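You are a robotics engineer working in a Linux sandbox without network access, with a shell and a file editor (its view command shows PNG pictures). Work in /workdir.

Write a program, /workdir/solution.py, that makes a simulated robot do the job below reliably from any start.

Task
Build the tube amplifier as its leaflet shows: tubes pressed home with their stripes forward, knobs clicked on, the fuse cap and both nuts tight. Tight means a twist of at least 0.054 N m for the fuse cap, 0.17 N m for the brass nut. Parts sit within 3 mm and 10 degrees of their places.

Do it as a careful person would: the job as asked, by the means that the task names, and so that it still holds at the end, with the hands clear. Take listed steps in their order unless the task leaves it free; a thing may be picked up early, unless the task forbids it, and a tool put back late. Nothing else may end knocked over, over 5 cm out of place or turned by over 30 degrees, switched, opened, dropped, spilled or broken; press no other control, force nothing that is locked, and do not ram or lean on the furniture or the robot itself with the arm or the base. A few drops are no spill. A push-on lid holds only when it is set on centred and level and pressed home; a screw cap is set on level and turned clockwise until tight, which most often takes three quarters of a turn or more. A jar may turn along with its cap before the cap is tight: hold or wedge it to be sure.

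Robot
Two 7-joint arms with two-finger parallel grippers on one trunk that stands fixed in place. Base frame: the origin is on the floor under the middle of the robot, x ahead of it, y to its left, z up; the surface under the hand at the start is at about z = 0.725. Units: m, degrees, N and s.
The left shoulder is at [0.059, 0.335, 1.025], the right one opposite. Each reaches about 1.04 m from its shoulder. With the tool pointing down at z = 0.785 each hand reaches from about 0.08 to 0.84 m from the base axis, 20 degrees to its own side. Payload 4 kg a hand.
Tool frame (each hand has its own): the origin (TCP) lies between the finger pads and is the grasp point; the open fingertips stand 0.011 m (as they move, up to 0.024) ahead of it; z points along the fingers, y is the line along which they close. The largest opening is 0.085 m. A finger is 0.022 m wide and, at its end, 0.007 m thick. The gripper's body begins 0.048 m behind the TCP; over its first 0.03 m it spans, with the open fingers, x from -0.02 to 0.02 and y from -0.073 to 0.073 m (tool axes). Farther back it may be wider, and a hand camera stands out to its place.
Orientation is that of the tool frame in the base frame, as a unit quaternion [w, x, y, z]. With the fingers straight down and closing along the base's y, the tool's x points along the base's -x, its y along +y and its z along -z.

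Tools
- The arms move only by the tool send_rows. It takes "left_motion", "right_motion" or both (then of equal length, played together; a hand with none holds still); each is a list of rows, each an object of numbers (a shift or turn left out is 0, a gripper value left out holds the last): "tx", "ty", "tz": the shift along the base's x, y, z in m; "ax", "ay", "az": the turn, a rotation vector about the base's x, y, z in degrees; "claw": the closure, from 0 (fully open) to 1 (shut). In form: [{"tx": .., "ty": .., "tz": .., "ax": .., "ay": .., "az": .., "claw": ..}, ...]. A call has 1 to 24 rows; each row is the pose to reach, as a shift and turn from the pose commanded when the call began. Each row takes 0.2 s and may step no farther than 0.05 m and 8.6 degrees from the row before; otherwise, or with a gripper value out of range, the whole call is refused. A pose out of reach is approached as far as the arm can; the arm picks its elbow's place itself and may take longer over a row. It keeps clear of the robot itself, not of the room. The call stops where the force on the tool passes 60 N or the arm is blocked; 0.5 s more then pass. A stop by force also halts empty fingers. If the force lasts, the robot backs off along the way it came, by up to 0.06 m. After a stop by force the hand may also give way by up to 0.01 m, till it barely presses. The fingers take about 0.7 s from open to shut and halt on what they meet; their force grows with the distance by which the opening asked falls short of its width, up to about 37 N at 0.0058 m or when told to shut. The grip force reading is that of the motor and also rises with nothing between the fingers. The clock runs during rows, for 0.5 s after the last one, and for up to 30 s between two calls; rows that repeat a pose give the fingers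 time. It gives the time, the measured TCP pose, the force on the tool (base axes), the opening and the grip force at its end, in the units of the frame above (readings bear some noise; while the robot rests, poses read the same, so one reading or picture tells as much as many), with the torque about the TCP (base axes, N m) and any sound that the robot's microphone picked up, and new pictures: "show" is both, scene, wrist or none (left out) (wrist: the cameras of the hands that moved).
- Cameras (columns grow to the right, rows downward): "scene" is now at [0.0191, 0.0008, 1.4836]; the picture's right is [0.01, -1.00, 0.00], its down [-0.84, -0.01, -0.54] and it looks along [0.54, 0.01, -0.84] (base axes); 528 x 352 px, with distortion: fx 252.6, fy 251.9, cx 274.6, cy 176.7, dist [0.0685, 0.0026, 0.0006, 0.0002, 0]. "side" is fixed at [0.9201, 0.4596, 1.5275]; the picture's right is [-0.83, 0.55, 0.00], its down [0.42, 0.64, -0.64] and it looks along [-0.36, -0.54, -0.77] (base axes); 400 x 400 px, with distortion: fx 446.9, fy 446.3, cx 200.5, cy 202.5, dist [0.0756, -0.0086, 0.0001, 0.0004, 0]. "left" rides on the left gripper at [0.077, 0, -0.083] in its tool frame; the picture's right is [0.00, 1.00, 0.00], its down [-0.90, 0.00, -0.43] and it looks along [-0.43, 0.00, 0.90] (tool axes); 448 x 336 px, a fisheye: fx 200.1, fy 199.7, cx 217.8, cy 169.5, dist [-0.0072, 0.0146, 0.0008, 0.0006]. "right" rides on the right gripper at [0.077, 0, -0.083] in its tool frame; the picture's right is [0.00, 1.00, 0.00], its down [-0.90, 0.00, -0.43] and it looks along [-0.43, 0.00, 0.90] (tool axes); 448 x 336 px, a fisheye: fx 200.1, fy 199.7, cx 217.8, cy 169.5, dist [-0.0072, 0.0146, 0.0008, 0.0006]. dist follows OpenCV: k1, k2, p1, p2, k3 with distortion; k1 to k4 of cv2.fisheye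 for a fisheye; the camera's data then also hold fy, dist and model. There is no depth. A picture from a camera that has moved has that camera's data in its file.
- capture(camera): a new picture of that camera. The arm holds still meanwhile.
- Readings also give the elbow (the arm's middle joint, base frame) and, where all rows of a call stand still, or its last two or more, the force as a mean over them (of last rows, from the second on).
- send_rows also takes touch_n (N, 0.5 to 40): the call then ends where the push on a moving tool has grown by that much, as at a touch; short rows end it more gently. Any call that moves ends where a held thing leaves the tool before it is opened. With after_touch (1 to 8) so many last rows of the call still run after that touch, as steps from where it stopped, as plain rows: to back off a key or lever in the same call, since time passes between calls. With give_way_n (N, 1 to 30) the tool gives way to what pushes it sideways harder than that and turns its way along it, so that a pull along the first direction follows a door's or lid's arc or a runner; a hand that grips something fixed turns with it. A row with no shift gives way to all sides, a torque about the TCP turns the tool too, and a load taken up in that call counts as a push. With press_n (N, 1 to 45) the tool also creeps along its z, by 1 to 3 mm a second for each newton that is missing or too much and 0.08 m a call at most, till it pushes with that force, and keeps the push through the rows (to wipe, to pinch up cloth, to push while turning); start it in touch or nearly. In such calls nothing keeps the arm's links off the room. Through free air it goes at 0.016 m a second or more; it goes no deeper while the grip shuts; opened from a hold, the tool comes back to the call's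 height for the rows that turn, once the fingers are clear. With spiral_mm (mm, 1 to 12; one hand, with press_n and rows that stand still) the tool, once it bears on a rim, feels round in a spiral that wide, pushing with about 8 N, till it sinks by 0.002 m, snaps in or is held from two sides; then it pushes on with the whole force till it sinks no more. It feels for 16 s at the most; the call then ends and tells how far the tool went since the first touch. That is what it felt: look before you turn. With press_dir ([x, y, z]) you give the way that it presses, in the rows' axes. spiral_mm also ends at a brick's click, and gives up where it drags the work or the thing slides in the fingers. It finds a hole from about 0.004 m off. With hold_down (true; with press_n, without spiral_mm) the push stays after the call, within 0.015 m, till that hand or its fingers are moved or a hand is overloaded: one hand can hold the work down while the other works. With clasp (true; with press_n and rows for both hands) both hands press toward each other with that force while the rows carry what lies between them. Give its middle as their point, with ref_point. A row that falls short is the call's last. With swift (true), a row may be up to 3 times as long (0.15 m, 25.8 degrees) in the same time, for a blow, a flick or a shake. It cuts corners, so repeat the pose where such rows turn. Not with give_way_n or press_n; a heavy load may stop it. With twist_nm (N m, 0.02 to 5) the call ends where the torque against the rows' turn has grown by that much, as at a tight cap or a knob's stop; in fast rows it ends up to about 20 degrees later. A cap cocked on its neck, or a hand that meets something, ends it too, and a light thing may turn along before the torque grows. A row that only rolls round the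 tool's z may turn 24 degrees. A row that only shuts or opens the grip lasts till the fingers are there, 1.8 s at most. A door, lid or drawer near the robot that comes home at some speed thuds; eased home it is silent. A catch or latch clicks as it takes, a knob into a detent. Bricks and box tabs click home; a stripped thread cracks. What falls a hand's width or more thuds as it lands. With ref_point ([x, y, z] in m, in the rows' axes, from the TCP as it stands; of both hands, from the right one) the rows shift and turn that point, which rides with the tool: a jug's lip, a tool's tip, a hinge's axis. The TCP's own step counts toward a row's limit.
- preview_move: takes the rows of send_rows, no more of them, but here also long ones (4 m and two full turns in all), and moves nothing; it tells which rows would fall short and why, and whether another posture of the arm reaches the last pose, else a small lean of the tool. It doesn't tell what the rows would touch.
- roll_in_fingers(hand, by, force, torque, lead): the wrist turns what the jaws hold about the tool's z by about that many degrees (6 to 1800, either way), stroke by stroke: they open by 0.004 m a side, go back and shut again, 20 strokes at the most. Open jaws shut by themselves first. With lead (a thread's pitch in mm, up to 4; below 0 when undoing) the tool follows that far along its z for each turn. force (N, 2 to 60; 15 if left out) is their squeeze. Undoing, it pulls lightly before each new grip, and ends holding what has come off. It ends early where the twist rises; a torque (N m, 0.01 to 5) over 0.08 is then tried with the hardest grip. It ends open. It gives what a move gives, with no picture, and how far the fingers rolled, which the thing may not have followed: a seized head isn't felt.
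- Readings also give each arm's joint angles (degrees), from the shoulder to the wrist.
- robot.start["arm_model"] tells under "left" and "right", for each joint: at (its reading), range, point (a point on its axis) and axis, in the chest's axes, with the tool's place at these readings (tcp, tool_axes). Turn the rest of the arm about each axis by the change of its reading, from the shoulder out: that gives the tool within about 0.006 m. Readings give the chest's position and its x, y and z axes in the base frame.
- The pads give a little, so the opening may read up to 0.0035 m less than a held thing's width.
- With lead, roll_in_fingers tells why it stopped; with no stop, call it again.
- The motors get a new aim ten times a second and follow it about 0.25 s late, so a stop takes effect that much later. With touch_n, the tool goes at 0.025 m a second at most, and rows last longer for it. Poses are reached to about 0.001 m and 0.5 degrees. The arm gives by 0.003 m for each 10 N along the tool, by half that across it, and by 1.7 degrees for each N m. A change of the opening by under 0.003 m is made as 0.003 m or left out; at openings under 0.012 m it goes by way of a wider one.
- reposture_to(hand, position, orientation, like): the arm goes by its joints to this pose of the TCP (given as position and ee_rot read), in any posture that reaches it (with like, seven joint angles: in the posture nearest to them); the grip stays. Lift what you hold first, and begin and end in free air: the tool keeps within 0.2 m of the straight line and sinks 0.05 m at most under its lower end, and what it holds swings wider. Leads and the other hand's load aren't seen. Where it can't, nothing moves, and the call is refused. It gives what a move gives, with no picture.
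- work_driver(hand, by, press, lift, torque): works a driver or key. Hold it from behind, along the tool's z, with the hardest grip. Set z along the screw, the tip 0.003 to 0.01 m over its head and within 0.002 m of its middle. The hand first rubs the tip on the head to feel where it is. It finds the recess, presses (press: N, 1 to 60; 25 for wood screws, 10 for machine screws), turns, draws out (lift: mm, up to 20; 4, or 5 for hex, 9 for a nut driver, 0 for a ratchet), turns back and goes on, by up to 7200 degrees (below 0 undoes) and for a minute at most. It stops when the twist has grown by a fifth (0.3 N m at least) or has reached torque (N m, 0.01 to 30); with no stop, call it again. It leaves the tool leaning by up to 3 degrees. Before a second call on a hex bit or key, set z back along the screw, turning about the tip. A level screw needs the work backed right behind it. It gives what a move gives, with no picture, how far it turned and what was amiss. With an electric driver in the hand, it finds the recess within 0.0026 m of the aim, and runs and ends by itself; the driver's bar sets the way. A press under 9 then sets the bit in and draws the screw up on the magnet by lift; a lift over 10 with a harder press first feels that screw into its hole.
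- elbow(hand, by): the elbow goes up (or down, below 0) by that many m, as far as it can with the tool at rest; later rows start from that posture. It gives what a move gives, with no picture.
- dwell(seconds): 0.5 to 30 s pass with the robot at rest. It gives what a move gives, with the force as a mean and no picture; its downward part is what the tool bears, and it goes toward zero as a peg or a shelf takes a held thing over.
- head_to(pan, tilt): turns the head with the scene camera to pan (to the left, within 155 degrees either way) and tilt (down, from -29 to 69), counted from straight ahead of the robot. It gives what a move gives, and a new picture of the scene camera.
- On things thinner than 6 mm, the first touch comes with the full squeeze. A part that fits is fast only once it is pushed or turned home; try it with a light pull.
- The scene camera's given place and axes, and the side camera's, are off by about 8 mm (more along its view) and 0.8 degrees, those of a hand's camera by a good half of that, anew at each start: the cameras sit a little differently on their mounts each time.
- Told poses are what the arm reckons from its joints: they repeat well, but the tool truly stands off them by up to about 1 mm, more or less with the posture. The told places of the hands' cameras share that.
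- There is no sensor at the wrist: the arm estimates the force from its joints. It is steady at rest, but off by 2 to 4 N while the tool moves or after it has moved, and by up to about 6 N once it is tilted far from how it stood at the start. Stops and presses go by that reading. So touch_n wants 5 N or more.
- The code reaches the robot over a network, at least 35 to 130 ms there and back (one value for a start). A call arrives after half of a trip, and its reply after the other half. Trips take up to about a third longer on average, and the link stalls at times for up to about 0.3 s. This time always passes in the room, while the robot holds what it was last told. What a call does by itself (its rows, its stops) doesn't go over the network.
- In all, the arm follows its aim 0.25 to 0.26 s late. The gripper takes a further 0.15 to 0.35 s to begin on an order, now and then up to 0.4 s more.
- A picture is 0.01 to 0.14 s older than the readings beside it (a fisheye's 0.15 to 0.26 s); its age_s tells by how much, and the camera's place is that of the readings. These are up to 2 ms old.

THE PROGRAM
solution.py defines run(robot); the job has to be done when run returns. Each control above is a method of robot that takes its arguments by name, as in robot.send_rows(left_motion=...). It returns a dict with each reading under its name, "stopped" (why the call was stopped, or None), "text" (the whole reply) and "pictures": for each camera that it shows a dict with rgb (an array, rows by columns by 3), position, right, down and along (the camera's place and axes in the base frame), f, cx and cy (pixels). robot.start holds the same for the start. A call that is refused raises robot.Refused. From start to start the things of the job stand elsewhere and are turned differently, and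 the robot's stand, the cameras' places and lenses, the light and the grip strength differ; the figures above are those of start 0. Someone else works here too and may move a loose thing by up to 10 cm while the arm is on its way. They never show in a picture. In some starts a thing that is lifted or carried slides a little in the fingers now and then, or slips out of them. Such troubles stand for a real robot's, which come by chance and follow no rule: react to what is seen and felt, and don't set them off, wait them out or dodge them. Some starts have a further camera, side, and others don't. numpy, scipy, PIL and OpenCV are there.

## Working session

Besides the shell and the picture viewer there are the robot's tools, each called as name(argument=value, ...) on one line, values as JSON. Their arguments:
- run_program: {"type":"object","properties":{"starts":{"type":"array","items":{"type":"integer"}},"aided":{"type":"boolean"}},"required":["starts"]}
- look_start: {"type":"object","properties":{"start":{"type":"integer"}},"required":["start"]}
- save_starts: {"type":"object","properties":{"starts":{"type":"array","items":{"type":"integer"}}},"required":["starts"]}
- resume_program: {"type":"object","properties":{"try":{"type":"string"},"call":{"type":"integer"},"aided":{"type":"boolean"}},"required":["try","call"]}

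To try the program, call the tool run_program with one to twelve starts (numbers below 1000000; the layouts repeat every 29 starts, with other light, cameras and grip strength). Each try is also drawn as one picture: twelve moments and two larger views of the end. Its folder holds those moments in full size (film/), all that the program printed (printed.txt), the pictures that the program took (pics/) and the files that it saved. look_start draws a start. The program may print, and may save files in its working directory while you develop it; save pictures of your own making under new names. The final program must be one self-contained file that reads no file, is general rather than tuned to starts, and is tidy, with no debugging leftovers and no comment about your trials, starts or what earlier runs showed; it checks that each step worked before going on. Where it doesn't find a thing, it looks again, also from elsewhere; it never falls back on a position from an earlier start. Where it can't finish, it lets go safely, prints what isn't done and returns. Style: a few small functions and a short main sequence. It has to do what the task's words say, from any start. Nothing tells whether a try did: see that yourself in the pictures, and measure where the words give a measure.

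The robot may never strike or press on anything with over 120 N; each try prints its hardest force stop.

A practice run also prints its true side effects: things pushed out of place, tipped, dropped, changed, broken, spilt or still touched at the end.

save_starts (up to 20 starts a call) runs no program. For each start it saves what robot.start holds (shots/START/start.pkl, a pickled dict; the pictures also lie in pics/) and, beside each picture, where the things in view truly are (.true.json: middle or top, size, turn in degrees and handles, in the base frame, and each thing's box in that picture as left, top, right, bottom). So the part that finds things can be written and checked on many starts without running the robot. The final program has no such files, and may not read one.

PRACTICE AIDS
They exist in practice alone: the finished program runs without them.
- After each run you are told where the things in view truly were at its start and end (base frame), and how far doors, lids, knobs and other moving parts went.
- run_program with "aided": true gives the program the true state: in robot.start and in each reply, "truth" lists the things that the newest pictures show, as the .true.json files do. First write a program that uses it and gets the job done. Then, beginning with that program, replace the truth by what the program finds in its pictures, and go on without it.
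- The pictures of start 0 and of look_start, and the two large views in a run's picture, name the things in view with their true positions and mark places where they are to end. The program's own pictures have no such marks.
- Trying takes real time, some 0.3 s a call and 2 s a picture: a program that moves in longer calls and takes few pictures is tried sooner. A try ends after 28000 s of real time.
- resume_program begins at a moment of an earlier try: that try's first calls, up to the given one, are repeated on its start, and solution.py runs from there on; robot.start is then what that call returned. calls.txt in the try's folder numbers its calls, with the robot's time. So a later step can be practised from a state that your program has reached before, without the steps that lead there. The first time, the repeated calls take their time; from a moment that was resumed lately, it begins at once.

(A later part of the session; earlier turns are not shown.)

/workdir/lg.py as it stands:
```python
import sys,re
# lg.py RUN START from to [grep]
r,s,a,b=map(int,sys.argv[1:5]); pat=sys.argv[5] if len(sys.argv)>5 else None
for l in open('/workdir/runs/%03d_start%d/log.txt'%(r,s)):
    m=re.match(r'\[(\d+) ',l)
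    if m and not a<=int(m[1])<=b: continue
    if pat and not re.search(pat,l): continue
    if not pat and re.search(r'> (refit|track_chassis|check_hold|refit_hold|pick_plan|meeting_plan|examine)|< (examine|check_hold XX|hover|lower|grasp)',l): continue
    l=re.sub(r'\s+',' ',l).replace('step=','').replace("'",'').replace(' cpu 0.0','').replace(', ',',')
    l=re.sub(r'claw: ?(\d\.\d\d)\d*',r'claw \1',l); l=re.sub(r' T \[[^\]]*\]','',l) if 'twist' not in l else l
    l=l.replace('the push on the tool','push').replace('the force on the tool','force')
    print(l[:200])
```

run_program(starts=[30,33,39,44,46,51,53,54,70,50,56,57], aided=true)

```text
start 30: the program ran to its end; ended at 2206 s after 1111 calls; force stops 0; side effects: none; picture: runs/026_start30/film.png
truly, at the start (base frame, m): amplifier chassis middle [0.613, 0.052, 0.778], turned -90.0 degrees; transformer cover middle [0.603, 0.293, 0.755], turned 8.0 degrees; guard plate middle [0.753, 0.052, 0.749], turned -90.0 degrees; spacer middle [0.629, -0.175, 0.752], turned 20.0 degrees; spacer middle [0.506, -0.032, 0.742], turned 11.0 degrees; large tube middle [0.792, 0.39, 0.744], turned 81.0 degrees; large tube middle [0.763, 0.231, 0.787], turned -90.0 degrees; small tube middle [0.508, 0.332, 0.74], turned -45.0 degrees; small tube middle [0.678, 0.231, 0.776], turned -90.0 degrees; brass nut middle [0.67, -0.143, 0.741], turned -118.0 degrees; brass nut middle [0.771, -0.148, 0.741], turned -148.0 degrees; amplifier knob middle [0.622, -0.228, 0.739], turned -31.0 degrees; amplifier knob middle [0.575, -0.209, 0.743], turned 104.0 degrees; amplifier knob middle [0.685, -0.24, 0.737], turned -21.0 degrees; fuse cap middle [0.614, -0.109, 0.745], turned 89.0 degrees; folded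 orange t-shirt middle [0.643, -0.391, 0.756], turned -89.0 degrees
truly, at the end (base frame, m): amplifier chassis middle [0.613, 0.052, 0.778], turned -90.0 degrees; transformer cover middle [0.663, 0.081, 0.791], turned 90.0 degrees; guard plate middle [0.608, 0.051, 0.807], turned 90.0 degrees; spacer middle [0.608, 0.169, 0.788], turned -49.0 degrees; spacer middle [0.608, -0.065, 0.788], turned -75.0 degrees; large tube middle [0.608, -0.012, 0.821], turned -89.0 degrees; large tube middle [0.608, 0.116, 0.821], turned -90.0 degrees; small tube middle [0.608, 0.03, 0.811], turned -89.0 degrees; small tube middle [0.608, 0.074, 0.811], turned -90.0 degrees; brass nut middle [0.608, 0.169, 0.816], turned 35.0 degrees; brass nut middle [0.608, -0.065, 0.816], turned -63.0 degrees; amplifier knob middle [0.561, -0.008, 0.782], turned 32.0 degrees; amplifier knob middle [0.561, 0.052, 0.782], turned 141.0 degrees; amplifier knob middle [0.561, 0.112, 0.782], turned 127.0 degrees; folded orange t-shirt middle [0.643, -0.391, 0.756], turned -89.0 degrees; folded orange t-shirt middle [0.651, -0.386, 0.735], turned -91.0 degrees
The amplifier is built.
t 2206 calls 1111 real 2854 cpu 352 rss 295

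start 33: the program ran to its end; ended at 2602 s after 1145 calls; force stops 0; side effects: none; picture: runs/026_start33/film.png
truly, at the start (base frame, m): amplifier chassis middle [0.627, -0.095, 0.778], turned -90.0 degrees; transformer cover middle [0.53, 0.188, 0.751], turned 79.0 degrees; guard plate middle [0.767, -0.096, 0.749], turned -90.0 degrees; spacer middle [0.537, -0.314, 0.752], turned -28.0 degrees; spacer middle [0.612, -0.329, 0.752], turned -157.0 degrees; large tube middle [0.754, 0.272, 0.743], turned -88.0 degrees; large tube middle [0.779, 0.083, 0.787], turned -90.0 degrees; small tube middle [0.64, 0.142, 0.75], turned 143.0 degrees; small tube middle [0.431, 0.13, 0.741], turned 172.0 degrees; brass nut middle [0.605, -0.364, 0.741], turned 77.0 degrees; brass nut middle [0.541, -0.38, 0.731], turned 28.0 degrees; amplifier knob middle [0.734, -0.356, 0.743], turned 141.0 degrees; amplifier knob middle [0.672, -0.288, 0.743], turned 48.0 degrees; amplifier knob middle [0.659, -0.334, 0.743], turned 176.0 degrees; fuse cap middle [0.51, -0.267, 0.735], turned -90.0 degrees; green work mat middle [0.672, -0.095, 0.738], turned -90.0 degrees
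truly, at the end (base frame, m): amplifier chassis middle [0.627, -0.095, 0.778], turned -90.0 degrees; transformer cover middle [0.678, -0.065, 0.791], turned -90.0 degrees; guard plate middle [0.767, -0.096, 0.749], turned -90.0 degrees; spacer middle [0.537, -0.314, 0.752], turned -28.0 degrees; spacer middle [0.612, -0.329, 0.752], turned -157.0 degrees; large tube middle [0.495, -0.054, 0.744], turned 49.0 degrees; large tube middle [0.779, 0.083, 0.787], turned -90.0 degrees; small tube middle [0.651, 0.125, 0.75], turned 170.0 degrees; small tube middle [0.431, 0.13, 0.741], turned 172.0 degrees; brass nut middle [0.605, -0.364, 0.741], turned 77.0 degrees; brass nut middle [0.541, -0.38, 0.731], turned 28.0 degrees; amplifier knob middle [0.734, -0.356, 0.743], turned 141.0 degrees; amplifier knob middle [0.672, -0.288, 0.743], turned 48.0 degrees; amplifier knob middle [0.659, -0.334, 0.743], turned 176.0 degrees; fuse cap middle [0.51, -0.267, 0.735], turned -90.0 degrees; orange t-shirt middle [0.684, 0.316, 0.746], its own corners (two of the hem, then the upper outer ends) [[0.653, 0.255, 0.726], [0.551, 0.376, 0.731], [0.712, 0.41, 0.726], [0.687, 0.332, 0.726]], the middle of its top edge [0.724, 0.396, 0.729], 23% lying open
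Not done: fuse cap, left small tube, right small tube, left large tube, right large tube, left spacer, right spacer, guard plate, left nut, right nut, left knob, middle knob, right knob
t 2602 calls 1145 real 3540 cpu 871 rss 295

start 39: the program ran to its end; ended at 2350 s after 1157 calls; force stops 0; side effects: none; picture: runs/026_start39/film.png
truly, at the start (base frame, m): amplifier chassis middle [0.563, 0.052, 0.778], turned -90.0 degrees; transformer cover middle [0.482, 0.282, 0.755], turned -180.0 degrees; fuse middle [0.713, -0.188, 0.751], turned -90.0 degrees; guard plate middle [0.703, 0.052, 0.749], turned -90.0 degrees; spacer middle [0.594, -0.174, 0.752], turned 22.0 degrees; spacer middle [0.704, -0.161, 0.752], turned 166.0 degrees; large tube middle [0.555, 0.26, 0.754], turned 134.0 degrees; large tube middle [0.713, 0.231, 0.787], turned -90.0 degrees; small tube middle [0.627, 0.354, 0.74], turned 92.0 degrees; small tube middle [0.628, 0.231, 0.776], turned -90.0 degrees; brass nut middle [0.463, -0.223, 0.737], turned 44.0 degrees; brass nut middle [0.755, -0.142, 0.737], turned -154.0 degrees; amplifier knob middle [0.55, -0.112, 0.743], turned -94.0 degrees; amplifier knob middle [0.532, -0.194, 0.743], turned 156.0 degrees; amplifier knob middle [0.455, -0.089, 0.738], turned -66.0 degrees; fuse cap middle [0.743, -0.245, 0.735], turned -12.0 degrees
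truly, at the end (base frame, m): amplifier chassis middle [0.564, 0.052, 0.778], turned -90.0 degrees; transformer cover middle [0.614, 0.083, 0.791], turned 89.0 degrees; fuse middle [0.614, -0.023, 0.787], turned 60.0 degrees; guard plate middle [0.558, 0.053, 0.807], turned -90.0 degrees; spacer middle [0.558, -0.064, 0.788], turned 16.0 degrees; spacer middle [0.559, 0.17, 0.788], turned -37.0 degrees; large tube middle [0.559, -0.012, 0.821], turned -90.0 degrees; large tube middle [0.559, 0.116, 0.821], turned -91.0 degrees; small tube middle [0.559, 0.03, 0.811], turned -86.0 degrees; small tube middle [0.559, 0.074, 0.811], turned -90.0 degrees; brass nut middle [0.558, -0.065, 0.816], turned 116.0 degrees; brass nut middle [0.559, 0.169, 0.816], turned -44.0 degrees; amplifier knob middle [0.512, 0.052, 0.782], turned -10.0 degrees; amplifier knob middle [0.512, -0.008, 0.782], turned 29.0 degrees; amplifier knob middle [0.512, 0.112, 0.782], turned 107.0 degrees; fuse cap middle [0.613, -0.023, 0.797], turned -123.0 degrees
The amplifier is built.
t 2350 calls 1157 real 3090 cpu 410 rss 294

start 44: the program ran to its end; ended at 2056 s after 1097 calls; force stops 0; side effects: none; picture: runs/026_start44/film.png
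truly, at the start (base frame, m): amplifier chassis middle [0.563, -0.048, 0.778], turned -90.0 degrees; transformer cover middle [0.52, 0.232, 0.753], turned -18.0 degrees; guard plate middle [0.703, -0.048, 0.749], turned -90.0 degrees; spacer middle [0.676, -0.342, 0.732], turned -179.0 degrees; spacer middle [0.567, -0.29, 0.752], turned 117.0 degrees; large tube middle [0.713, 0.195, 0.787], turned -90.0 degrees; large tube middle [0.713, 0.131, 0.787], turned -90.0 degrees; small tube middle [0.667, 0.287, 0.74], turned 163.0 degrees; small tube middle [0.559, 0.158, 0.75], turned -34.0 degrees; brass nut middle [0.455, -0.001, 0.735], turned -83.0 degrees; brass nut middle [0.459, -0.314, 0.736], turned 85.0 degrees; amplifier knob middle [0.505, -0.243, 0.743], turned -91.0 degrees; amplifier knob middle [0.498, -0.288, 0.743], turned -90.0 degrees; amplifier knob middle [0.674, -0.264, 0.743], turned 165.0 degrees; fuse cap middle [0.743, -0.204, 0.745], turned -57.0 degrees; orange t-shirt middle [0.629, 0.383, 0.752], its own corners (two of the hem, then the upper outer ends) [[0.613, 0.314, 0.726], [0.518, 0.449, 0.732], [0.655, 0.46, 0.727], [0.642, 0.381, 0.726]], the middle of its top edge [0.656, 0.445, 0.731], 20% lying open
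truly, at the end (base frame, m): amplifier chassis middle [0.563, -0.047, 0.778], turned -90.0 degrees; transformer cover middle [0.614, -0.017, 0.791], turned -90.0 degrees; guard plate middle [0.558, -0.047, 0.807], turned -90.0 degrees; spacer middle [0.558, -0.164, 0.788], turned 139.0 degrees; spacer middle [0.558, 0.069, 0.788], turned 105.0 degrees; large tube middle [0.558, -0.111, 0.821], turned -90.0 degrees; large tube middle [0.558, 0.017, 0.821], turned -90.0 degrees; small tube middle [0.558, -0.069, 0.811], turned -93.0 degrees; small tube middle [0.558, -0.025, 0.811], turned -89.0 degrees; brass nut middle [0.558, 0.07, 0.816], turned -3.0 degrees; brass nut middle [0.558, -0.164, 0.816], turned -105.0 degrees; amplifier knob middle [0.511, 0.013, 0.782], turned -158.0 degrees; amplifier knob middle [0.511, -0.047, 0.782], turned 156.0 degrees; amplifier knob middle [0.511, -0.107, 0.782], turned 44.0 degrees; fuse cap middle [0.613, -0.122, 0.797], turned 91.0 degrees; orange t-shirt middle [0.629, 0.383, 0.752], its own corners (two of the hem, then the upper outer ends) [[0.613, 0.314, 0.726], [0.518, 0.449, 0.732], [0.655, 0.46, 0.727], [0.642, 0.381, 0.726]], the middle of its top edge [0.657, 0.446, 0.731], 21% lying open
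The amplifier is built.
t 2056 calls 1097 real 2867 cpu 351 rss 295

start 46: the program ran to its end; ended at 2098 s after 1086 calls; force stops 0; side effects: none; picture: runs/026_start46/film.png
truly, at the start (base frame, m): amplifier chassis middle [0.454, -0.13, 0.774], turned -175.0 degrees; transformer cover middle [0.444, 0.052, 0.751], turned -78.0 degrees; guard plate middle [0.703, -0.098, 0.749], turned -90.0 degrees; spacer middle [0.534, -0.337, 0.752], turned -69.0 degrees; spacer middle [0.517, -0.287, 0.752], turned 72.0 degrees; large tube middle [0.727, 0.216, 0.744], turned 1.0 degrees; large tube middle [0.713, 0.081, 0.787], turned -90.0 degrees; small tube middle [0.622, 0.194, 0.74], turned 80.0 degrees; small tube middle [0.628, 0.081, 0.776], turned -90.0 degrees; brass nut middle [0.657, -0.278, 0.741], turned 89.0 degrees; brass nut middle [0.758, -0.357, 0.736], turned 92.0 degrees; amplifier knob middle [0.701, -0.255, 0.743], turned -103.0 degrees; amplifier knob middle [0.486, -0.342, 0.743], turned 35.0 degrees; amplifier knob middle [0.539, -0.378, 0.739], turned -160.0 degrees; fuse cap middle [0.621, -0.32, 0.745], turned -64.0 degrees; orange t-shirt middle [0.629, 0.333, 0.752], its own corners (two of the hem, then the upper outer ends) [[0.613, 0.264, 0.726], [0.518, 0.399, 0.732], [0.655, 0.41, 0.727], [0.642, 0.331, 0.726]], the middle of its top edge [0.656, 0.395, 0.731], 20% lying open
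truly, at the end (base frame, m): amplifier chassis middle [0.453, -0.13, 0.774], turned -176.0 degrees; transformer cover middle [0.485, -0.177, 0.789], turned -176.0 degrees; guard plate middle [0.45, -0.125, 0.804], turned -176.0 degrees; spacer middle [0.335, -0.134, 0.778], turned 40.0 degrees; spacer middle [0.568, -0.116, 0.79], turned -70.0 degrees; large tube middle [0.514, -0.12, 0.821], turned -177.0 degrees; large tube middle [0.386, -0.13, 0.814], turned -176.0 degrees; small tube middle [0.429, -0.127, 0.806], turned -174.0 degrees; small tube middle [0.473, -0.124, 0.808], turned -174.0 degrees; brass nut middle [0.567, -0.116, 0.818], turned 118.0 degrees; brass nut middle [0.334, -0.134, 0.806], turned -104.0 degrees; amplifier knob middle [0.449, -0.078, 0.778], turned -134.0 degrees; amplifier knob middle [0.508, -0.074, 0.781], turned -83.0 degrees; amplifier knob middle [0.389, -0.083, 0.775], turned -30.0 degrees; fuse cap middle [0.381, -0.186, 0.789], turned 47.0 degrees; orange t-shirt middle [0.63, 0.331, 0.75], its own corners (two of the hem, then the upper outer ends) [[0.613, 0.264, 0.726], [0.516, 0.397, 0.732], [0.655, 0.41, 0.727], [0.642, 0.331, 0.726]], the middle of its top edge [0.657, 0.396, 0.731], 20% lying open
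The amplifier is built.
t 2098 calls 1086 real 2916 cpu 343 rss 295

start 51: the program ran to its end; ended at 2064 s after 1119 calls; force stops 0; side effects: none; picture: runs/026_start51/film.png
truly, at the start (base frame, m): amplifier chassis middle [0.566, -0.036, 0.778], turned -91.0 degrees; transformer cover middle [0.528, 0.221, 0.755], turned -92.0 degrees; guard plate middle [0.706, -0.039, 0.749], turned -91.0 degrees; spacer middle [0.63, -0.304, 0.752], turned -51.0 degrees; spacer middle [0.687, -0.285, 0.752], turned 162.0 degrees; large tube middle [0.762, 0.368, 0.744], turned 70.0 degrees; large tube middle [0.719, 0.14, 0.787], turned -91.0 degrees; small tube middle [0.635, 0.145, 0.776], turned -91.0 degrees; small tube middle [0.408, 0.14, 0.74], turned -6.0 degrees; brass nut middle [0.545, -0.287, 0.741], turned 103.0 degrees; brass nut middle [0.455, -0.328, 0.731], turned -21.0 degrees; amplifier knob middle [0.48, -0.221, 0.743], turned 107.0 degrees; amplifier knob middle [0.453, -0.164, 0.733], turned -142.0 degrees; amplifier knob middle [0.458, -0.065, 0.738], turned -131.0 degrees; fuse cap middle [0.69, -0.25, 0.745], turned 12.0 degrees; orange t-shirt middle [0.629, 0.383, 0.752], its own corners (two of the hem, then the upper outer ends) [[0.613, 0.314, 0.726], [0.518, 0.449, 0.732], [0.655, 0.46, 0.727], [0.642, 0.381, 0.726]], the middle of its top edge [0.656, 0.446, 0.731], 20% lying open
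truly, at the end (base frame, m): amplifier chassis middle [0.566, -0.035, 0.778], turned -91.0 degrees; transformer cover middle [0.617, -0.006, 0.791], turned 88.0 degrees; guard plate middle [0.561, -0.035, 0.807], turned -91.0 degrees; spacer middle [0.559, -0.152, 0.788], turned -142.0 degrees; spacer middle [0.564, 0.082, 0.788], turned 50.0 degrees; large tube middle [0.56, -0.099, 0.821], turned -92.0 degrees; large tube middle [0.562, 0.029, 0.821], turned -91.0 degrees; small tube middle [0.561, -0.013, 0.811], turned -90.0 degrees; small tube middle [0.561, -0.057, 0.811], turned -87.0 degrees; brass nut middle [0.559, -0.152, 0.816], turned 152.0 degrees; brass nut middle [0.563, 0.082, 0.816], turned -142.0 degrees; amplifier knob middle [0.513, -0.094, 0.782], turned -15.0 degrees; amplifier knob middle [0.515, 0.026, 0.782], turned -153.0 degrees; amplifier knob middle [0.514, -0.034, 0.782], turned 64.0 degrees; fuse cap middle [0.614, -0.111, 0.797], turned 177.0 degrees; orange t-shirt middle [0.63, 0.383, 0.751], its own corners (two of the hem, then the upper outer ends) [[0.613, 0.314, 0.726], [0.518, 0.449, 0.732], [0.655, 0.46, 0.727], [0.642, 0.381, 0.726]], the middle of its top edge [0.657, 0.446, 0.731], 21% lying open
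The amplifier is built.
t 2064 calls 1119 real 2845 cpu 327 rss 295

start 53: the program ran to its end; ended at 2117 s after 1096 calls; force stops 0; side effects: none; picture: runs/026_start53/film.png
truly, at the start (base frame, m): amplifier chassis middle [0.562, -0.098, 0.778], turned -91.0 degrees; transformer cover middle [0.473, 0.165, 0.75], turned -132.0 degrees; guard plate middle [0.702, -0.1, 0.749], turned -91.0 degrees; spacer middle [0.659, -0.38, 0.742], turned -140.0 degrees; spacer middle [0.454, -0.336, 0.742], turned 157.0 degrees; large tube middle [0.725, 0.203, 0.747], turned -5.0 degrees; large tube middle [0.714, 0.079, 0.787], turned -91.0 degrees; small tube middle [0.554, 0.144, 0.75], turned 91.0 degrees; small tube middle [0.58, 0.086, 0.75], turned 171.0 degrees; brass nut middle [0.666, -0.286, 0.741], turned 156.0 degrees; brass nut middle [0.623, -0.343, 0.741], turned -18.0 degrees; amplifier knob middle [0.57, -0.344, 0.743], turned -47.0 degrees; amplifier knob middle [0.453, -0.121, 0.738], turned -98.0 degrees; amplifier knob middle [0.619, -0.287, 0.743], turned 153.0 degrees; fuse cap middle [0.673, -0.334, 0.745], turned -135.0 degrees; folded orange t-shirt middle [0.593, -0.541, 0.756], turned -89.0 degrees
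truly, at the end (base frame, m): amplifier chassis middle [0.562, -0.098, 0.778], turned -91.0 degrees; transformer cover middle [0.611, -0.068, 0.791], turned -91.0 degrees; guard plate middle [0.556, -0.097, 0.807], turned -91.0 degrees; spacer middle [0.555, -0.215, 0.788], turned 165.0 degrees; spacer middle [0.558, 0.02, 0.788], turned 32.0 degrees; large tube middle [0.556, -0.161, 0.821], turned -92.0 degrees; large tube middle [0.557, -0.033, 0.821], turned -93.0 degrees; small tube middle [0.556, -0.119, 0.811], turned -90.0 degrees; small tube middle [0.557, -0.075, 0.811], turned -91.0 degrees; brass nut middle [0.555, -0.214, 0.816], turned -29.0 degrees; brass nut middle [0.558, 0.019, 0.816], turned 146.0 degrees; amplifier knob middle [0.509, -0.157, 0.782], turned -90.0 degrees; amplifier knob middle [0.51, -0.037, 0.782], turned -139.0 degrees; amplifier knob middle [0.51, -0.097, 0.782], turned 39.0 degrees; fuse cap middle [0.611, -0.173, 0.797], turned -58.0 degrees; orange t-shirt middle [0.629, 0.333, 0.752], its own corners (two of the hem, then the upper outer ends) [[0.613, 0.264, 0.726], [0.518, 0.399, 0.732], [0.655, 0.41, 0.727], [0.642, 0.331, 0.726]], the middle of its top edge [0.656, 0.395, 0.731], 20% lying open
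The amplifier is built.
t 2117 calls 1096 real 2889 cpu 321 rss 295

start 54: the program ran to its end; ended at 2693 s after 1353 calls; force stops 0; side effects: none; picture: runs/026_start54/film.png
truly, at the start (base frame, m): amplifier chassis middle [0.522, -0.021, 0.775], turned -27.0 degrees; transformer cover middle [0.541, 0.255, 0.755], turned -23.0 degrees; fuse middle [0.763, -0.238, 0.751], turned -90.0 degrees; guard plate middle [0.753, 0.002, 0.749], turned -90.0 degrees; spacer middle [0.66, -0.247, 0.752], turned -13.0 degrees; spacer middle [0.61, -0.249, 0.752], turned -28.0 degrees; large tube middle [0.763, 0.245, 0.787], turned -90.0 degrees; large tube middle [0.763, 0.181, 0.787], turned -90.0 degrees; small tube middle [0.568, 0.327, 0.741], turned -45.0 degrees; small tube middle [0.634, 0.186, 0.75], turned -11.0 degrees; brass nut middle [0.506, -0.276, 0.731], turned -97.0 degrees; brass nut middle [0.807, -0.08, 0.736], turned -88.0 degrees; amplifier knob middle [0.506, -0.178, 0.733], turned -76.0 degrees; amplifier knob middle [0.652, -0.205, 0.743], turned -139.0 degrees; amplifier knob middle [0.729, -0.238, 0.743], turned 101.0 degrees; fuse cap middle [0.723, -0.195, 0.745], turned -78.0 degrees
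truly, at the end (base frame, m): amplifier chassis middle [0.52, -0.02, 0.775], turned -28.0 degrees; transformer cover middle [0.516, 0.039, 0.788], turned -28.0 degrees; fuse middle [0.609, -0.01, 0.788], turned 53.0 degrees; guard plate middle [0.517, -0.025, 0.804], turned -27.0 degrees; spacer middle [0.621, -0.079, 0.79], turned -176.0 degrees; spacer middle [0.414, 0.029, 0.78], turned -5.0 degrees; large tube middle [0.573, -0.054, 0.821], turned -29.0 degrees; large tube middle [0.459, 0.005, 0.816], turned -28.0 degrees; small tube middle [0.536, -0.035, 0.808], turned -26.0 degrees; small tube middle [0.497, -0.014, 0.807], turned -28.0 degrees; brass nut middle [0.413, 0.029, 0.808], turned 132.0 degrees; brass nut middle [0.62, -0.079, 0.817], turned -53.0 degrees; amplifier knob middle [0.496, -0.066, 0.778], turned -21.0 degrees; amplifier knob middle [0.549, -0.094, 0.78], turned 156.0 degrees; amplifier knob middle [0.443, -0.039, 0.775], turned 124.0 degrees; fuse cap middle [0.609, -0.011, 0.798], turned -7.0 degrees
The amplifier is built.
t 2693 calls 1353 real 3564 cpu 544 rss 295

start 70: the program ran to its end; ended at 2398 s after 1225 calls; force stops 0; side effects: none; picture: runs/026_start70/film.png
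truly, at the start (base frame, m): amplifier chassis middle [0.526, -0.008, 0.775], turned 35.0 degrees; transformer cover middle [0.558, 0.22, 0.755], turned -98.0 degrees; guard plate middle [0.756, 0.01, 0.749], turned -89.0 degrees; spacer middle [0.729, -0.287, 0.732], turned -178.0 degrees; spacer middle [0.747, -0.141, 0.752], turned 62.0 degrees; large tube middle [0.836, 0.251, 0.744], turned -33.0 degrees; large tube middle [0.763, 0.19, 0.787], turned -89.0 degrees; small tube middle [0.649, 0.314, 0.741], turned 97.0 degrees; small tube middle [0.711, 0.341, 0.74], turned -10.0 degrees; brass nut middle [0.604, -0.192, 0.741], turned 169.0 degrees; brass nut middle [0.771, -0.186, 0.741], turned 168.0 degrees; amplifier knob middle [0.67, -0.28, 0.733], turned 136.0 degrees; amplifier knob middle [0.538, -0.181, 0.743], turned 72.0 degrees; amplifier knob middle [0.713, -0.182, 0.743], turned 13.0 degrees; fuse cap middle [0.597, -0.228, 0.745], turned -92.0 degrees; green work mat middle [0.661, 0.009, 0.738], turned -89.0 degrees
truly, at the end (base frame, m): amplifier chassis middle [0.525, -0.007, 0.775], turned 36.0 degrees; transformer cover middle [0.472, 0.016, 0.785], turned 35.0 degrees; guard plate middle [0.526, -0.01, 0.805], turned 36.0 degrees; spacer middle [0.623, 0.057, 0.79], turned 26.0 degrees; spacer middle [0.432, -0.079, 0.78], turned -158.0 degrees; large tube middle [0.474, -0.048, 0.816], turned 38.0 degrees; large tube middle [0.578, 0.026, 0.821], turned 34.0 degrees; small tube middle [0.508, -0.024, 0.807], turned 37.0 degrees; small tube middle [0.544, 0.002, 0.809], turned 39.0 degrees; brass nut middle [0.621, 0.057, 0.818], turned -120.0 degrees; brass nut middle [0.431, -0.079, 0.808], turned 114.0 degrees; amplifier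 knob middle [0.604, -0.014, 0.783], turned -14.0 degrees; amplifier knob middle [0.506, -0.084, 0.778], turned 75.0 degrees; amplifier knob middle [0.555, -0.049, 0.78], turned 12.0 degrees; fuse cap middle [0.556, 0.078, 0.796], turned -87.0 degrees; folded orange t-shirt middle [0.643, -0.441, 0.756], turned -89.0 degrees
The amplifier is built.
t 2398 calls 1225 real 3249 cpu 436 rss 295

start 50: the program ran to its end; ended at 2425 s after 1210 calls; force stops 0; side effects: none; picture: runs/026_start50/film.png
truly, at the start (base frame, m): amplifier chassis middle [0.542, 0.007, 0.776], turned 13.0 degrees; transformer cover middle [0.535, 0.29, 0.75], turned 9.0 degrees; guard plate middle [0.753, 0.002, 0.749], turned -90.0 degrees; spacer middle [0.699, -0.287, 0.732], turned -5.0 degrees; spacer middle [0.627, -0.293, 0.732], turned 3.0 degrees; large tube middle [0.763, 0.245, 0.787], turned -90.0 degrees; large tube middle [0.815, 0.169, 0.744], turned -4.0 degrees; small tube middle [0.694, 0.293, 0.74], turned 74.0 degrees; small tube middle [0.678, 0.181, 0.776], turned -90.0 degrees; brass nut middle [0.672, -0.21, 0.741], turned 132.0 degrees; brass nut middle [0.622, -0.126, 0.741], turned -147.0 degrees; amplifier knob middle [0.599, -0.196, 0.743], turned 147.0 degrees; amplifier knob middle [0.696, -0.122, 0.743], turned -91.0 degrees; amplifier knob middle [0.57, -0.135, 0.743], turned 42.0 degrees; fuse cap middle [0.774, -0.28, 0.735], turned 1.0 degrees; folded orange t-shirt middle [0.643, -0.441, 0.756], turned -89.0 degrees
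truly, at the end (base frame, m): amplifier chassis middle [0.539, 0.009, 0.776], turned 12.0 degrees; transformer cover middle [0.498, 0.05, 0.787], turned 13.0 degrees; guard plate middle [0.54, 0.004, 0.805], turned 12.0 degrees; spacer middle [0.426, -0.022, 0.782], turned -160.0 degrees; spacer middle [0.655, 0.029, 0.789], turned -124.0 degrees; large tube middle [0.477, -0.01, 0.817], turned 11.0 degrees; large tube middle [0.602, 0.017, 0.82], turned 11.0 degrees; small tube middle [0.561, 0.008, 0.809], turned 14.0 degrees; small tube middle [0.518, -0.001, 0.808], turned 12.0 degrees; brass nut middle [0.654, 0.029, 0.817], turned 25.0 degrees; brass nut middle [0.425, -0.022, 0.81], turned 69.0 degrees; amplifier knob middle [0.609, -0.029, 0.781], turned 113.0 degrees; amplifier knob middle [0.551, -0.042, 0.78], turned 91.0 degrees; amplifier knob middle [0.492, -0.055, 0.778], turned 13.0 degrees; fuse cap middle [0.601, 0.074, 0.796], turned -40.0 degrees; folded orange t-shirt middle [0.643, -0.441, 0.756], turned -89.0 degrees
The amplifier is built.
t 2425 calls 1210 real 3288 cpu 458 rss 295

start 56: the program ran to its end; ended at 1666 s after 559 calls; force stops 0; side effects: none; picture: runs/026_start56/film.png
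truly, at the start (base frame, m): amplifier chassis middle [0.613, 0.002, 0.778], turned -90.0 degrees; transformer cover middle [0.533, 0.219, 0.755], turned -66.0 degrees; fuse middle [0.763, -0.238, 0.751], turned -90.0 degrees; guard plate middle [0.753, 0.002, 0.749], turned -90.0 degrees; spacer middle [0.51, -0.185, 0.742], turned 173.0 degrees; spacer middle [0.584, -0.25, 0.752], turned 139.0 degrees; large tube middle [0.877, 0.298, 0.744], turned -159.0 degrees; large tube middle [0.763, 0.181, 0.787], turned -90.0 degrees; small tube middle [0.703, 0.289, 0.74], turned -105.0 degrees; small tube middle [0.633, 0.218, 0.75], turned -16.0 degrees; brass nut middle [0.717, -0.175, 0.741], turned -168.0 degrees; brass nut middle [0.508, -0.252, 0.736], turned 100.0 degrees; amplifier knob middle [0.703, -0.231, 0.743], turned 74.0 degrees; amplifier knob middle [0.505, -0.003, 0.733], turned -178.0 degrees; amplifier knob middle [0.551, -0.165, 0.743], turned -113.0 degrees; fuse cap middle [0.773, -0.281, 0.735], turned 22.0 degrees
truly, at the end (base frame, m): amplifier chassis middle [0.614, 0.002, 0.778], turned -90.0 degrees; transformer cover middle [0.449, -0.039, 0.745], turned 36.0 degrees; fuse middle [0.763, -0.238, 0.751], turned -90.0 degrees; guard plate middle [0.753, 0.002, 0.749], turned -90.0 degrees; spacer middle [0.51, -0.185, 0.742], turned 173.0 degrees; spacer middle [0.584, -0.25, 0.752], turned 139.0 degrees; large tube middle [0.877, 0.298, 0.744], turned -159.0 degrees; large tube middle [0.763, 0.181, 0.787], turned -90.0 degrees; small tube middle [0.703, 0.289, 0.74], turned -105.0 degrees; small tube middle [0.633, 0.218, 0.75], turned -16.0 degrees; brass nut middle [0.717, -0.175, 0.741], turned -168.0 degrees; brass nut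 middle [0.506, -0.251, 0.735], turned 93.0 degrees; amplifier knob middle [0.703, -0.231, 0.743], turned 74.0 degrees; amplifier knob middle [0.505, -0.003, 0.733], turned -178.0 degrees; amplifier knob middle [0.551, -0.165, 0.743], turned -113.0 degrees; fuse cap middle [0.773, -0.281, 0.735], turned 22.0 degrees
Not done: cover, fuse, fuse cap, left small tube, right small tube, left large tube, right large tube, left spacer, right spacer, guard plate, left nut, right nut, left knob, middle knob, right knob
t 1666 calls 559 real 2426 cpu 185 rss 295

start 57: the program ran to its end; ended at 2897 s after 1400 calls; force stops 0; side effects: none; picture: runs/026_start57/film.png
truly, at the start (base frame, m): amplifier chassis middle [0.474, -0.145, 0.775], turned -163.0 degrees; transformer cover middle [0.528, 0.116, 0.755], turned 104.0 degrees; guard plate middle [0.703, -0.148, 0.749], turned -90.0 degrees; spacer middle [0.668, -0.357, 0.752], turned -121.0 degrees; spacer middle [0.458, -0.341, 0.742], turned -49.0 degrees; large tube middle [0.776, 0.081, 0.747], turned -85.0 degrees; large tube middle [0.713, 0.031, 0.787], turned -90.0 degrees; small tube middle [0.571, 0.039, 0.75], turned -53.0 degrees; small tube middle [0.507, 0.02, 0.75], turned 9.0 degrees; brass nut middle [0.622, -0.301, 0.741], turned -47.0 degrees; brass nut middle [0.617, -0.425, 0.737], turned -108.0 degrees; amplifier knob middle [0.454, -0.423, 0.733], turned 18.0 degrees; amplifier knob middle [0.588, -0.377, 0.743], turned -7.0 degrees; amplifier knob middle [0.747, -0.407, 0.743], turned 104.0 degrees; fuse cap middle [0.506, -0.414, 0.745], turned 142.0 degrees; folded orange t-shirt middle [0.593, -0.591, 0.756], turned -89.0 degrees
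truly, at the end (base frame, m): amplifier chassis middle [0.473, -0.144, 0.775], turned -163.0 degrees; transformer cover middle [0.515, -0.182, 0.79], turned -163.0 degrees; guard plate middle [0.471, -0.139, 0.805], turned -163.0 degrees; spacer middle [0.583, -0.104, 0.789], turned 126.0 degrees; spacer middle [0.36, -0.174, 0.781], turned 2.0 degrees; large tube middle [0.409, -0.158, 0.816], turned -162.0 degrees; large tube middle [0.531, -0.12, 0.82], turned -162.0 degrees; small tube middle [0.491, -0.133, 0.808], turned -163.0 degrees; small tube middle [0.449, -0.146, 0.807], turned -164.0 degrees; brass nut middle [0.582, -0.105, 0.817], turned -119.0 degrees; brass nut middle [0.365, -0.183, 0.815], turned -1.0 degrees; amplifier knob middle [0.454, -0.423, 0.733], turned 18.0 degrees; amplifier knob middle [0.588, -0.376, 0.743], turned -7.0 degrees; amplifier knob middle [0.747, -0.406, 0.743], turned 104.0 degrees; fuse cap middle [0.415, -0.214, 0.793], turned 134.0 degrees; orange t-shirt middle [0.629, 0.283, 0.752], its own corners (two of the hem, then the upper outer ends) [[0.613, 0.214, 0.726], [0.518, 0.349, 0.732], [0.655, 0.36, 0.727], [0.642, 0.281, 0.726]], the middle of its top edge [0.656, 0.345, 0.731], 20% lying open
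Not done: right nut, left knob, middle knob, right knob
t 2897 calls 1400 real 3737 cpu 718 rss 294
```

```bash
cd /workdir; for d in runs/026_start*; do echo "== $d"; grep PRINT $d/log.txt | cut -c1-130; done
```

```text
== runs/026_start30
[1111 2206s] PRINT The amplifier is built.
== runs/026_start33
[450 996s]  PRINT fuse cap: the grip on the fuse cap failed
[607 1330s]  PRINT fuse cap: the grip on the fuse cap failed
[706 1545s]  PRINT fuse cap: the grip on the fuse cap failed
[772 1675s]  PRINT fuse cap: the grip on the fuse cap failed
[851 1842s]  PRINT fuse cap: the grip on the fuse cap failed
[911 1990s]  PRINT fuse cap: the fuse cap is no longer where it was
[997 2213s]  PRINT fuse cap: the grip on the fuse cap failed
[1030 2300s]  PRINT fuse cap: the grip on the fuse cap failed
[1051 2366s]  PRINT fuse cap: the fuse cap slipped out of the fingers
[1130 2569s]  PRINT fuse cap: the grip on the fuse cap failed
[1142 2588s]  PRINT fuse cap: no fuse cap was found
[1143 2597s]  PRINT fuse cap: no fuse cap was found
[1145 2602s] PRINT Not done: fuse cap, left small tube, right small tube, left large tube, right large tube, left spacer, right sp
== runs/026_start39
[345 732s]  PRINT right small tube: the small tube slipped out of the fingers
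[1157 2350s] PRINT The amplifier is built.
== runs/026_start44
[349 661s]  PRINT left small tube: the left small tube has shifted in the fingers
[1097 2056s] PRINT The amplifier is built.
== runs/026_start46
[1086 2098s] PRINT The amplifier is built.
== runs/026_start50
[485 962s]  PRINT right large tube: no way to grip the large tube
[626 1228s]  PRINT left spacer: the spacer is no longer where it was
[643 1276s]  PRINT left spacer: the spacer is no longer where it was
[722 1461s]  PRINT right spacer: the spacer is no longer where it was
[1210 2425s] PRINT The amplifier is built.
== runs/026_start51
[522 968s]  PRINT right large tube: the right large tube has shifted in the fingers
[640 1187s]  PRINT guard plate: the guard plate slipped out of the fingers
[1119 2064s] PRINT The amplifier is built.
== runs/026_start53
[1096 2117s] PRINT The amplifier is built.
== runs/026_start54
[106 223s]  PRINT cover: the cover slipped out of the fingers
[158 358s]  PRINT cover: the right hand did not get to [0.364 0.238 0.781]
[180 421s]  PRINT cover: the right hand did not get to [0.364 0.238 0.781]
[201 481s]  PRINT cover: the right hand did not get to [0.364 0.238 0.781]
[223 540s]  PRINT cover: the right hand did not get to [0.364 0.238 0.781]
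[246 596s]  PRINT cover: the right hand did not get to [0.365 0.238 0.782]
[267 652s]  PRINT cover: the right hand did not get to [0.364 0.238 0.781]
[289 707s]  PRINT cover: the right hand did not get to [0.364 0.238 0.781]
[539 1170s]  PRINT left small tube: the left small tube has shifted in the fingers
[865 1764s]  PRINT guard plate: the guard plate slipped out of the fingers
[1353 2693s] PRINT The amplifier is built.
== runs/026_start56
[107 227s]  PRINT cover: the cover slipped out of the fingers
[152 369s]  PRINT cover: the cover does not go on to its place
[194 513s]  PRINT cover: the cover does not go on to its place
[238 660s]  PRINT cover: the cover does not go on to its place
[279 794s]  PRINT cover: the cover does not go on to its place
[321 929s]  PRINT cover: the cover does not go on to its place
[361 1061s]  PRINT cover: the cover does not go on to its place
[401 1195s]  PRINT cover: the cover does not go on to its place
[443 1329s]  PRINT cover: the cover does not go on to its place
[484 1465s]  PRINT cover: the cover does not go on to its place
[528 1602s]  PRINT cover: the cover does not go on to its place
[557 1660s]  PRINT cover: the left hand did not get to [0.663 0.033 0.859]
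[559 1666s] PRINT Not done: cover, fuse, fuse cap, left small tube, right small tube, left large tube, right large tube, left spac
== runs/026_start57
[920 1812s]  PRINT right nut: the right nut did not get tight
[940 1879s]  PRINT right nut: the grip on the nut failed
[960 1944s]  PRINT right nut: the grip on the nut failed
[1035 2126s]  PRINT right nut: the grip on the nut failed
[1185 2459s]  PRINT right nut: the grip on the nut failed
[1349 2808s]  PRINT right nut: the grip on the nut failed
[1398 2886s]  PRINT right nut: no nut was found
[1399 2894s]  PRINT right nut: no nut was found
[1399 2894s]  PRINT right nut: no nut was found
[1399 2894s]  PRINT right nut: no nut was found
[1399 2894s]  PRINT right nut: no nut was found
[1400 2897s] PRINT Not done: right nut, left knob, middle knob, right knob
== runs/026_start70
[1225 2398s] PRINT The amplifier is built.
```

```bash
cd /workdir && python lg.py 26 33 0 710 | cut -c1-230 | grep -v "track_chassis\|> spot_parts\|> refit\|> survey" | sed -n '12,150p'
```

```text
[99 183s] < survey (v59 v63 v67 v75 v79 v83 v87 v92) cpu 5.2 
[99 183s] < spot_parts cpu 86.2 
[99 183s] < take_stock cpu 98.2 ([673.0,-96.5,0.0],np.float64(2.000621890372531e-12),None,[<spacer [535.8,-315.1,751.4] tilt 1 m 1.16>,<guard plate [768.0,-96.5,749.5] tilt 0 m 0.80>,<cover [529.6,186
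[99 183s] > fit cover 
[110 230s] < refit <cover [529.6,187.3,748.6] tilt 12 m 0.90> cpu 2.3 err [-0.4,-0.7,-2.4] tilt 12/11 yaw -101/79.0 
[110 230s] < pick_plan (left <hold cover top lean -20 at [2.1,0.0,19.9]> ([0.525,0.185,0.768] z[0.22,0.23,-0.95]) 0.062 False) cpu 5.0 
[110 230s] > grasp left <cover [529.6,187.3,748.6] tilt 12 m 0.90> <hold cover top lean -20 at [2.1,0.0,19.9]> ([0.525,0.185,0.768] z[0.22,0.23,-0.95]) 0.062 cover 
[115 246s] . l {touch_n: 6} [525.7,184.2,767.5] F [-2.6,-0.2,0.4] w 0.0624 
[117 250s] > insert left cover 
[117 250s] > hover left cover 
[122 261s] > lower left cover 
[123 263s] . l {touch_n: 6} (foot,[-28.9,55.4,33.2]) F [-0.3,0.5,1.7] w 0.0419 row 5 (left hand): force changed by as much as was asked; the commanded po 
[124 270s] . l {press_n: 9,spiral_mm: 3} (foot,[-31.5,55.4,-0.9]) F [-1.2,0.8,0.6] w 0.0419 row 4 (left hand): it sank and bears again,or is held from two sides; the commanded pose 
[126 273s] > feel_top cover 
[130 288s] . r {touch_n: 6} [676.6,-66.6,834.7] F [-0.6,-0.7,-0.9] w 0.0 row 13 (right hand): force changed by as much as was asked; the commanded 
[131 289s] . r {touch_n: 6} [676.9,-66.5,834.7] F [-0.7,-0.7,-1.1] w 0.0 row 3 (right hand): force changed by as much as was asked; the commanded p 
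[132 290s] < feel_top 0.000 cpu 1.0 (0.1 mm,err [0.1,-0.5,-50.6] tilt 0/1 yaw -91/-91.0) 
[132 290s] < insert cpu 2.3 err [0.1,-0.5,-50.6] tilt 0/1 yaw -91/-91.0 
[132 290s] < fit True cpu 12.9 
[132 290s] > fit fuse 
[142 308s] < refit <fuse [774.3,-336.2,750.7] tilt 0 m 1.02> cpu 0.7 err [-0.7,-0.2,-0.3] tilt 0/0 yaw 0/-90.0 
[142 308s] < pick_plan (right <hold fuse top lean 10 at [-2.1,0.0,32.8]> ([0.771,-0.336,0.783] z[0.17,0.0,-0.98]) 0.026 False) cpu 2.9 
[142 308s] > grasp right <fuse [774.3,-336.2,750.7] tilt 0 m 1.02> <hold fuse top lean 10 at [-2.1,0.0,32.8]> ([0.771,-0.336,0.783] z[0.17,0.0,-0.98]) 0.026 fuse 
[147 321s] . r {touch_n: 6} [770.3,-336.6,783.1] F [-0.4,0.0,-1.1] w 0.0264 
[149 324s] > insert right fuse 
[149 324s] > hover right fuse 
[153 330s] > lower right fuse 
[154 333s] . r {touch_n: 6} (foot,[75.4,54.9,0.2]) F [-0.7,-1.1,5.1] w 0.0063 
[156 336s] > feel_top fuse 
[160 347s] . r {touch_n: 6} [675.7,-170.7,826.9] F [-1.6,-0.3,0.9] w 0.0 row 13 (right hand): force changed by as much as was asked; the commanded 
[161 348s] . r {touch_n: 6} [675.8,-170.7,826.8] F [-1.4,-0.5,1.2] w 0.0 row 3 (right hand): force changed by as much as was asked; the commanded p 
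[162 349s] < feel_top 0.000 cpu 0.4 (0.0 mm,err [-1.3,0.3,-36.5] tilt 0/0 yaw -91/-16.0) 
[162 349s] < insert cpu 1.5 err [-1.3,0.3,-36.5] tilt 0/0 yaw -91/-16.0 
[162 349s] < fit True cpu 8.3 
[162 349s] > fit fuse cap 
[199 407s] < survey (v166 v169 v174 v177 v180 v187 v190 v193) cpu 6.9 
[199 407s] < spot_parts cpu 30.9 
[210 455s] < refit <fuse cap [497.6,340.0,738.8] tilt 32 m 0.09> cpu 2.1 err [-12.4,607.0,3.8] tilt 32/90 yaw -58/-90.0 
[210 455s] < spot_parts cpu 4.3 
[221 480s] < refit <knob [765.3,274.6,737.3] tilt 93 m 0.48> cpu 2.1 err [93.3,562.6,-5.7] tilt 93/0 yaw 176/48.0 
[221 480s] < spot_parts cpu 9.7 
[232 515s] < refit <knob [658.3,-334.4,743.0] tilt 0 m 0.92> cpu 2.0 err [-1.7,-0.4,0.0] tilt 0/0 yaw -50/176.0 
[243 537s] < refit <fuse cap [523.4,362.7,737.9] tilt 21 m 0.05> cpu 2.2 err [13.4,629.7,2.9] tilt 21/90 yaw -176/-90.0 
[243 537s] < spot_parts cpu 3.8 
[256 562s] < refit <fuse cap [506.9,364.9,735.1] tilt 32 m 0.12> cpu 1.9 err [-3.1,631.9,0.1] tilt 32/90 yaw -66/-90.0 
[256 562s] < spot_parts cpu 3.4 
[298 642s] < survey (v260 v263 v266 v271 v274 v278 v285 v288) cpu 6.9 
[298 642s] < spot_parts cpu 23.6 
[308 683s] < refit <knob [358.4,157.8,738.2] tilt 93 m 0.08> cpu 1.5 err [-313.6,445.8,-4.8] tilt 93/0 yaw 58/48.0 
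[308 683s] < spot_parts cpu 6.3 
[321 710s] < refit <fuse cap [343.6,164.7,737.8] tilt 16 m 0.06> cpu 1.4 err [-166.4,431.7,2.8] tilt 16/90 yaw 60/-90.0 
[321 710s] < spot_parts cpu 3.6 
[333 736s] < refit <fuse cap [465.4,282.0,735.6] tilt 6 m 0.06> cpu 1.4 err [-44.6,549.0,0.6] tilt 6/90 yaw -131/-90.0 
[333 736s] < spot_parts cpu 3.8 
[344 759s] < refit <fuse cap [468.2,354.4,738.4] tilt 28 m 0.08> cpu 1.2 err [-41.8,621.4,3.4] tilt 28/90 yaw 44/-90.0 
[344 759s] < spot_parts cpu 2.4 
[355 783s] < refit <knob [671.1,-288.6,743.1] tilt 1 m 0.92> cpu 1.4 err [-0.9,-0.6,0.1] tilt 1/0 yaw -100/48.0 
[395 848s] < survey (v360 v363 v366 v369 v373 v381 v384 v387) cpu 4.5 
[395 848s] < spot_parts cpu 18.3 
[405 882s] < refit <fuse cap [563.6,386.6,736.0] tilt 4 m 0.30> cpu 1.2 err [53.6,653.6,1.0] tilt 4/90 yaw -39/-90.0 
[405 882s] < spot_parts cpu 5.9 
[416 906s] < refit <fuse cap [562.2,362.3,733.4] tilt 2 m 0.26> cpu 1.0 err [52.2,629.3,-1.6] tilt 2/90 yaw -84/-90.0 
[416 906s] < spot_parts cpu 2.5 
[427 930s] < refit <knob [733.3,-355.9,743.1] tilt 2 m 0.87> cpu 1.5 err [-0.7,0.1,0.1] tilt 2/0 yaw 34/141.0 
[440 954s] < refit <fuse cap [750.5,275.5,738.1] tilt 86 m 0.36> cpu 1.4 err [240.5,542.5,3.1] tilt 86/90 yaw -179/-90.0 
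[440 954s] < spot_parts cpu 5.8 
[440 954s] < pick_plan (left <hold fuse cap top lean -50 at [0.8,0.0,22.9]> ([0.75,0.29,0.756] z[0.04,-0.59,-0.81]) 0.040 True) cpu 11.7 
[440 954s] > grasp left <fuse cap [750.5,275.5,738.1] tilt 86 m 0.36> <hold fuse cap top lean -50 at [0.8,0.0,22.9]> ([0.75,0.29,0.756] z[0.04,-0.59,-0.81]) 0.040 fuse cap 
[447 988s] . l {touch_n: 6} [749.8,290.2,757.4] F [1.4,0.9,3.9] w 0.0409 
[450 996s] ! grasp Trouble(the grip on the fuse cap failed) 
[450 996s] PRINT fuse cap: the grip on the fuse cap failed 
[450 996s] > recover (small tube large tube) 
[451 997s] < recover 
[496 1072s] < survey (v455 v458 v463 v469 v472 v477 v481 v486) cpu 5.2 
[496 1072s] < spot_parts cpu 22.7 
[507 1115s] < refit <fuse cap [354.3,-416.0,735.4] tilt 12 m 0.07> cpu 1.0 err [-155.7,-149.0,0.4] tilt 12/90 yaw -141/-90.0 
[507 1115s] < spot_parts cpu 3.0 
[547 1186s] < survey (v510 v514 v520 v526 v529 v533 v536 v540) cpu 5.1 
[547 1186s] < spot_parts cpu 15.0 
[560 1222s] < refit <fuse cap [293.3,101.5,737.1] tilt 14 m 0.03> cpu 0.9 err [-216.7,368.5,2.1] tilt 14/90 yaw -90/-90.0 
[560 1222s] < spot_parts cpu 3.0 
[573 1247s] < refit <knob [427.3,117.9,736.6] tilt 89 m 0.52> cpu 1.0 err [-244.7,405.9,-6.4] tilt 89/0 yaw -104/48.0 
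[573 1247s] < spot_parts cpu 3.2 
[584 1269s] < refit <fuse cap [528.4,244.2,739.0] tilt 30 m 0.03> cpu 1.2 err [18.4,511.2,4.0] tilt 30/90 yaw 47/-90.0 
[584 1269s] < spot_parts cpu 5.2 
[594 1291s] < refit <fuse cap [645.2,157.7,745.5] tilt 91 m 0.47> cpu 1.2 err [135.2,424.7,10.5] tilt 91/90 yaw -114/-90.0 
[594 1291s] < spot_parts cpu 5.8 
[594 1291s] < pick_plan (left <hold fuse cap top lean -50 at [0.8,0.0,25.9]> ([0.634,0.176,0.76] z[0.39,-0.73,-0.57]) 0.040 True) cpu 11.6 
[594 1291s] > grasp left <fuse cap [645.2,157.7,745.5] tilt 91 m 0.47> <hold fuse cap top lean -50 at [0.8,0.0,25.9]> ([0.634,0.176,0.76] z[0.39,-0.73,-0.57]) 0.040 fuse cap 
[603 1325s] . l {touch_n: 6} [633.8,176.9,761.7] F [-1.3,-0.2,2.6] w 0.0403 row 8 (left hand): force changed by as much as was asked; the commanded po 
[605 1328s] . l {} [631.6,179.1,764.8] F [-0.8,1.3,1.8] w 0.0 row 1 (left hand): the held thing left the tool; the commanded pose is now the measured on 
[607 1330s] ! grasp Trouble(the grip on the fuse cap failed) 
[607 1330s] PRINT fuse cap: the grip on the fuse cap failed 
[607 1330s] > recover (small tube large tube) 
[608 1332s] < recover 
[643 1384s] < survey (v612 v615 v618 v621 v626 v631 v634 v637) cpu 3.8 
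[643 1384s] < spot_parts cpu 16.7 
[653 1418s] < refit <knob [317.3,84.4,736.2] tilt 86 m 0.15> cpu 1.2 err [-354.7,372.4,-6.8] tilt 86/0 yaw -45/48.0 
[653 1418s] < spot_parts cpu 3.1 
[664 1440s] < refit <knob [353.7,167.1,737.0] tilt 93 m 0.09> cpu 1.1 err [-318.3,455.1,-6.0] tilt 93/0 yaw -129/48.0 
[664 1440s] < spot_parts cpu 4.2 
[674 1462s] < refit <fuse cap [555.4,381.7,735.8] tilt 2 m 0.29> cpu 1.1 err [45.4,648.7,0.8] tilt 2/90 yaw 64/-90.0 
[674 1462s] < spot_parts cpu 4.9 
[685 1488s] < refit <knob [319.7,148.8,737.5] tilt 92 m 0.11> cpu 1.6 err [-352.3,436.8,-5.5] tilt 92/0 yaw 50/48.0 
[685 1488s] < spot_parts cpu 6.3 
[696 1517s] < refit <fuse cap [656.8,139.1,745.2] tilt 107 m 0.55> cpu 1.1 err [146.8,406.1,10.2] tilt 107/90 yaw 81/-90.0 
[696 1517s] < spot_parts cpu 5.3 
[696 1517s] < pick_plan (left <hold fuse cap top lean 110 at [-0.9,0.0,25.0]> ([0.656,0.147,0.769] z[0.06,-0.31,-0.95]) 0.040 True) cpu 10.3 
[696 1517s] > grasp left <fuse cap [656.8,139.1,745.2] tilt 107 m 0.55> <hold fuse cap top lean 110 at [-0.9,0.0,25.0]> ([0.656,0.147,0.769] z[0.06,-0.31,-0.95]) 0.040 fuse cap 
[701 1541s] . l {touch_n: 6} [656.3,150.9,779.3] F [-2.2,-0.6,3.5] w 0.0399 row 8 (left hand): force changed by as much as was asked; the commanded po 
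[703 1543s] . l {touch_n: 6} [657.5,150.7,779.3] F [-1.7,-0.3,3.1] w 0.0399 row 3 (left hand): force changed by as much as was asked; the commanded po 
[706 1545s] ! grasp Trouble(the grip on the fuse cap failed) 
[706 1545s] PRINT fuse cap: the grip on the fuse cap failed 
[706 1545s] > recover () 
[707 1547s] < recover 
```

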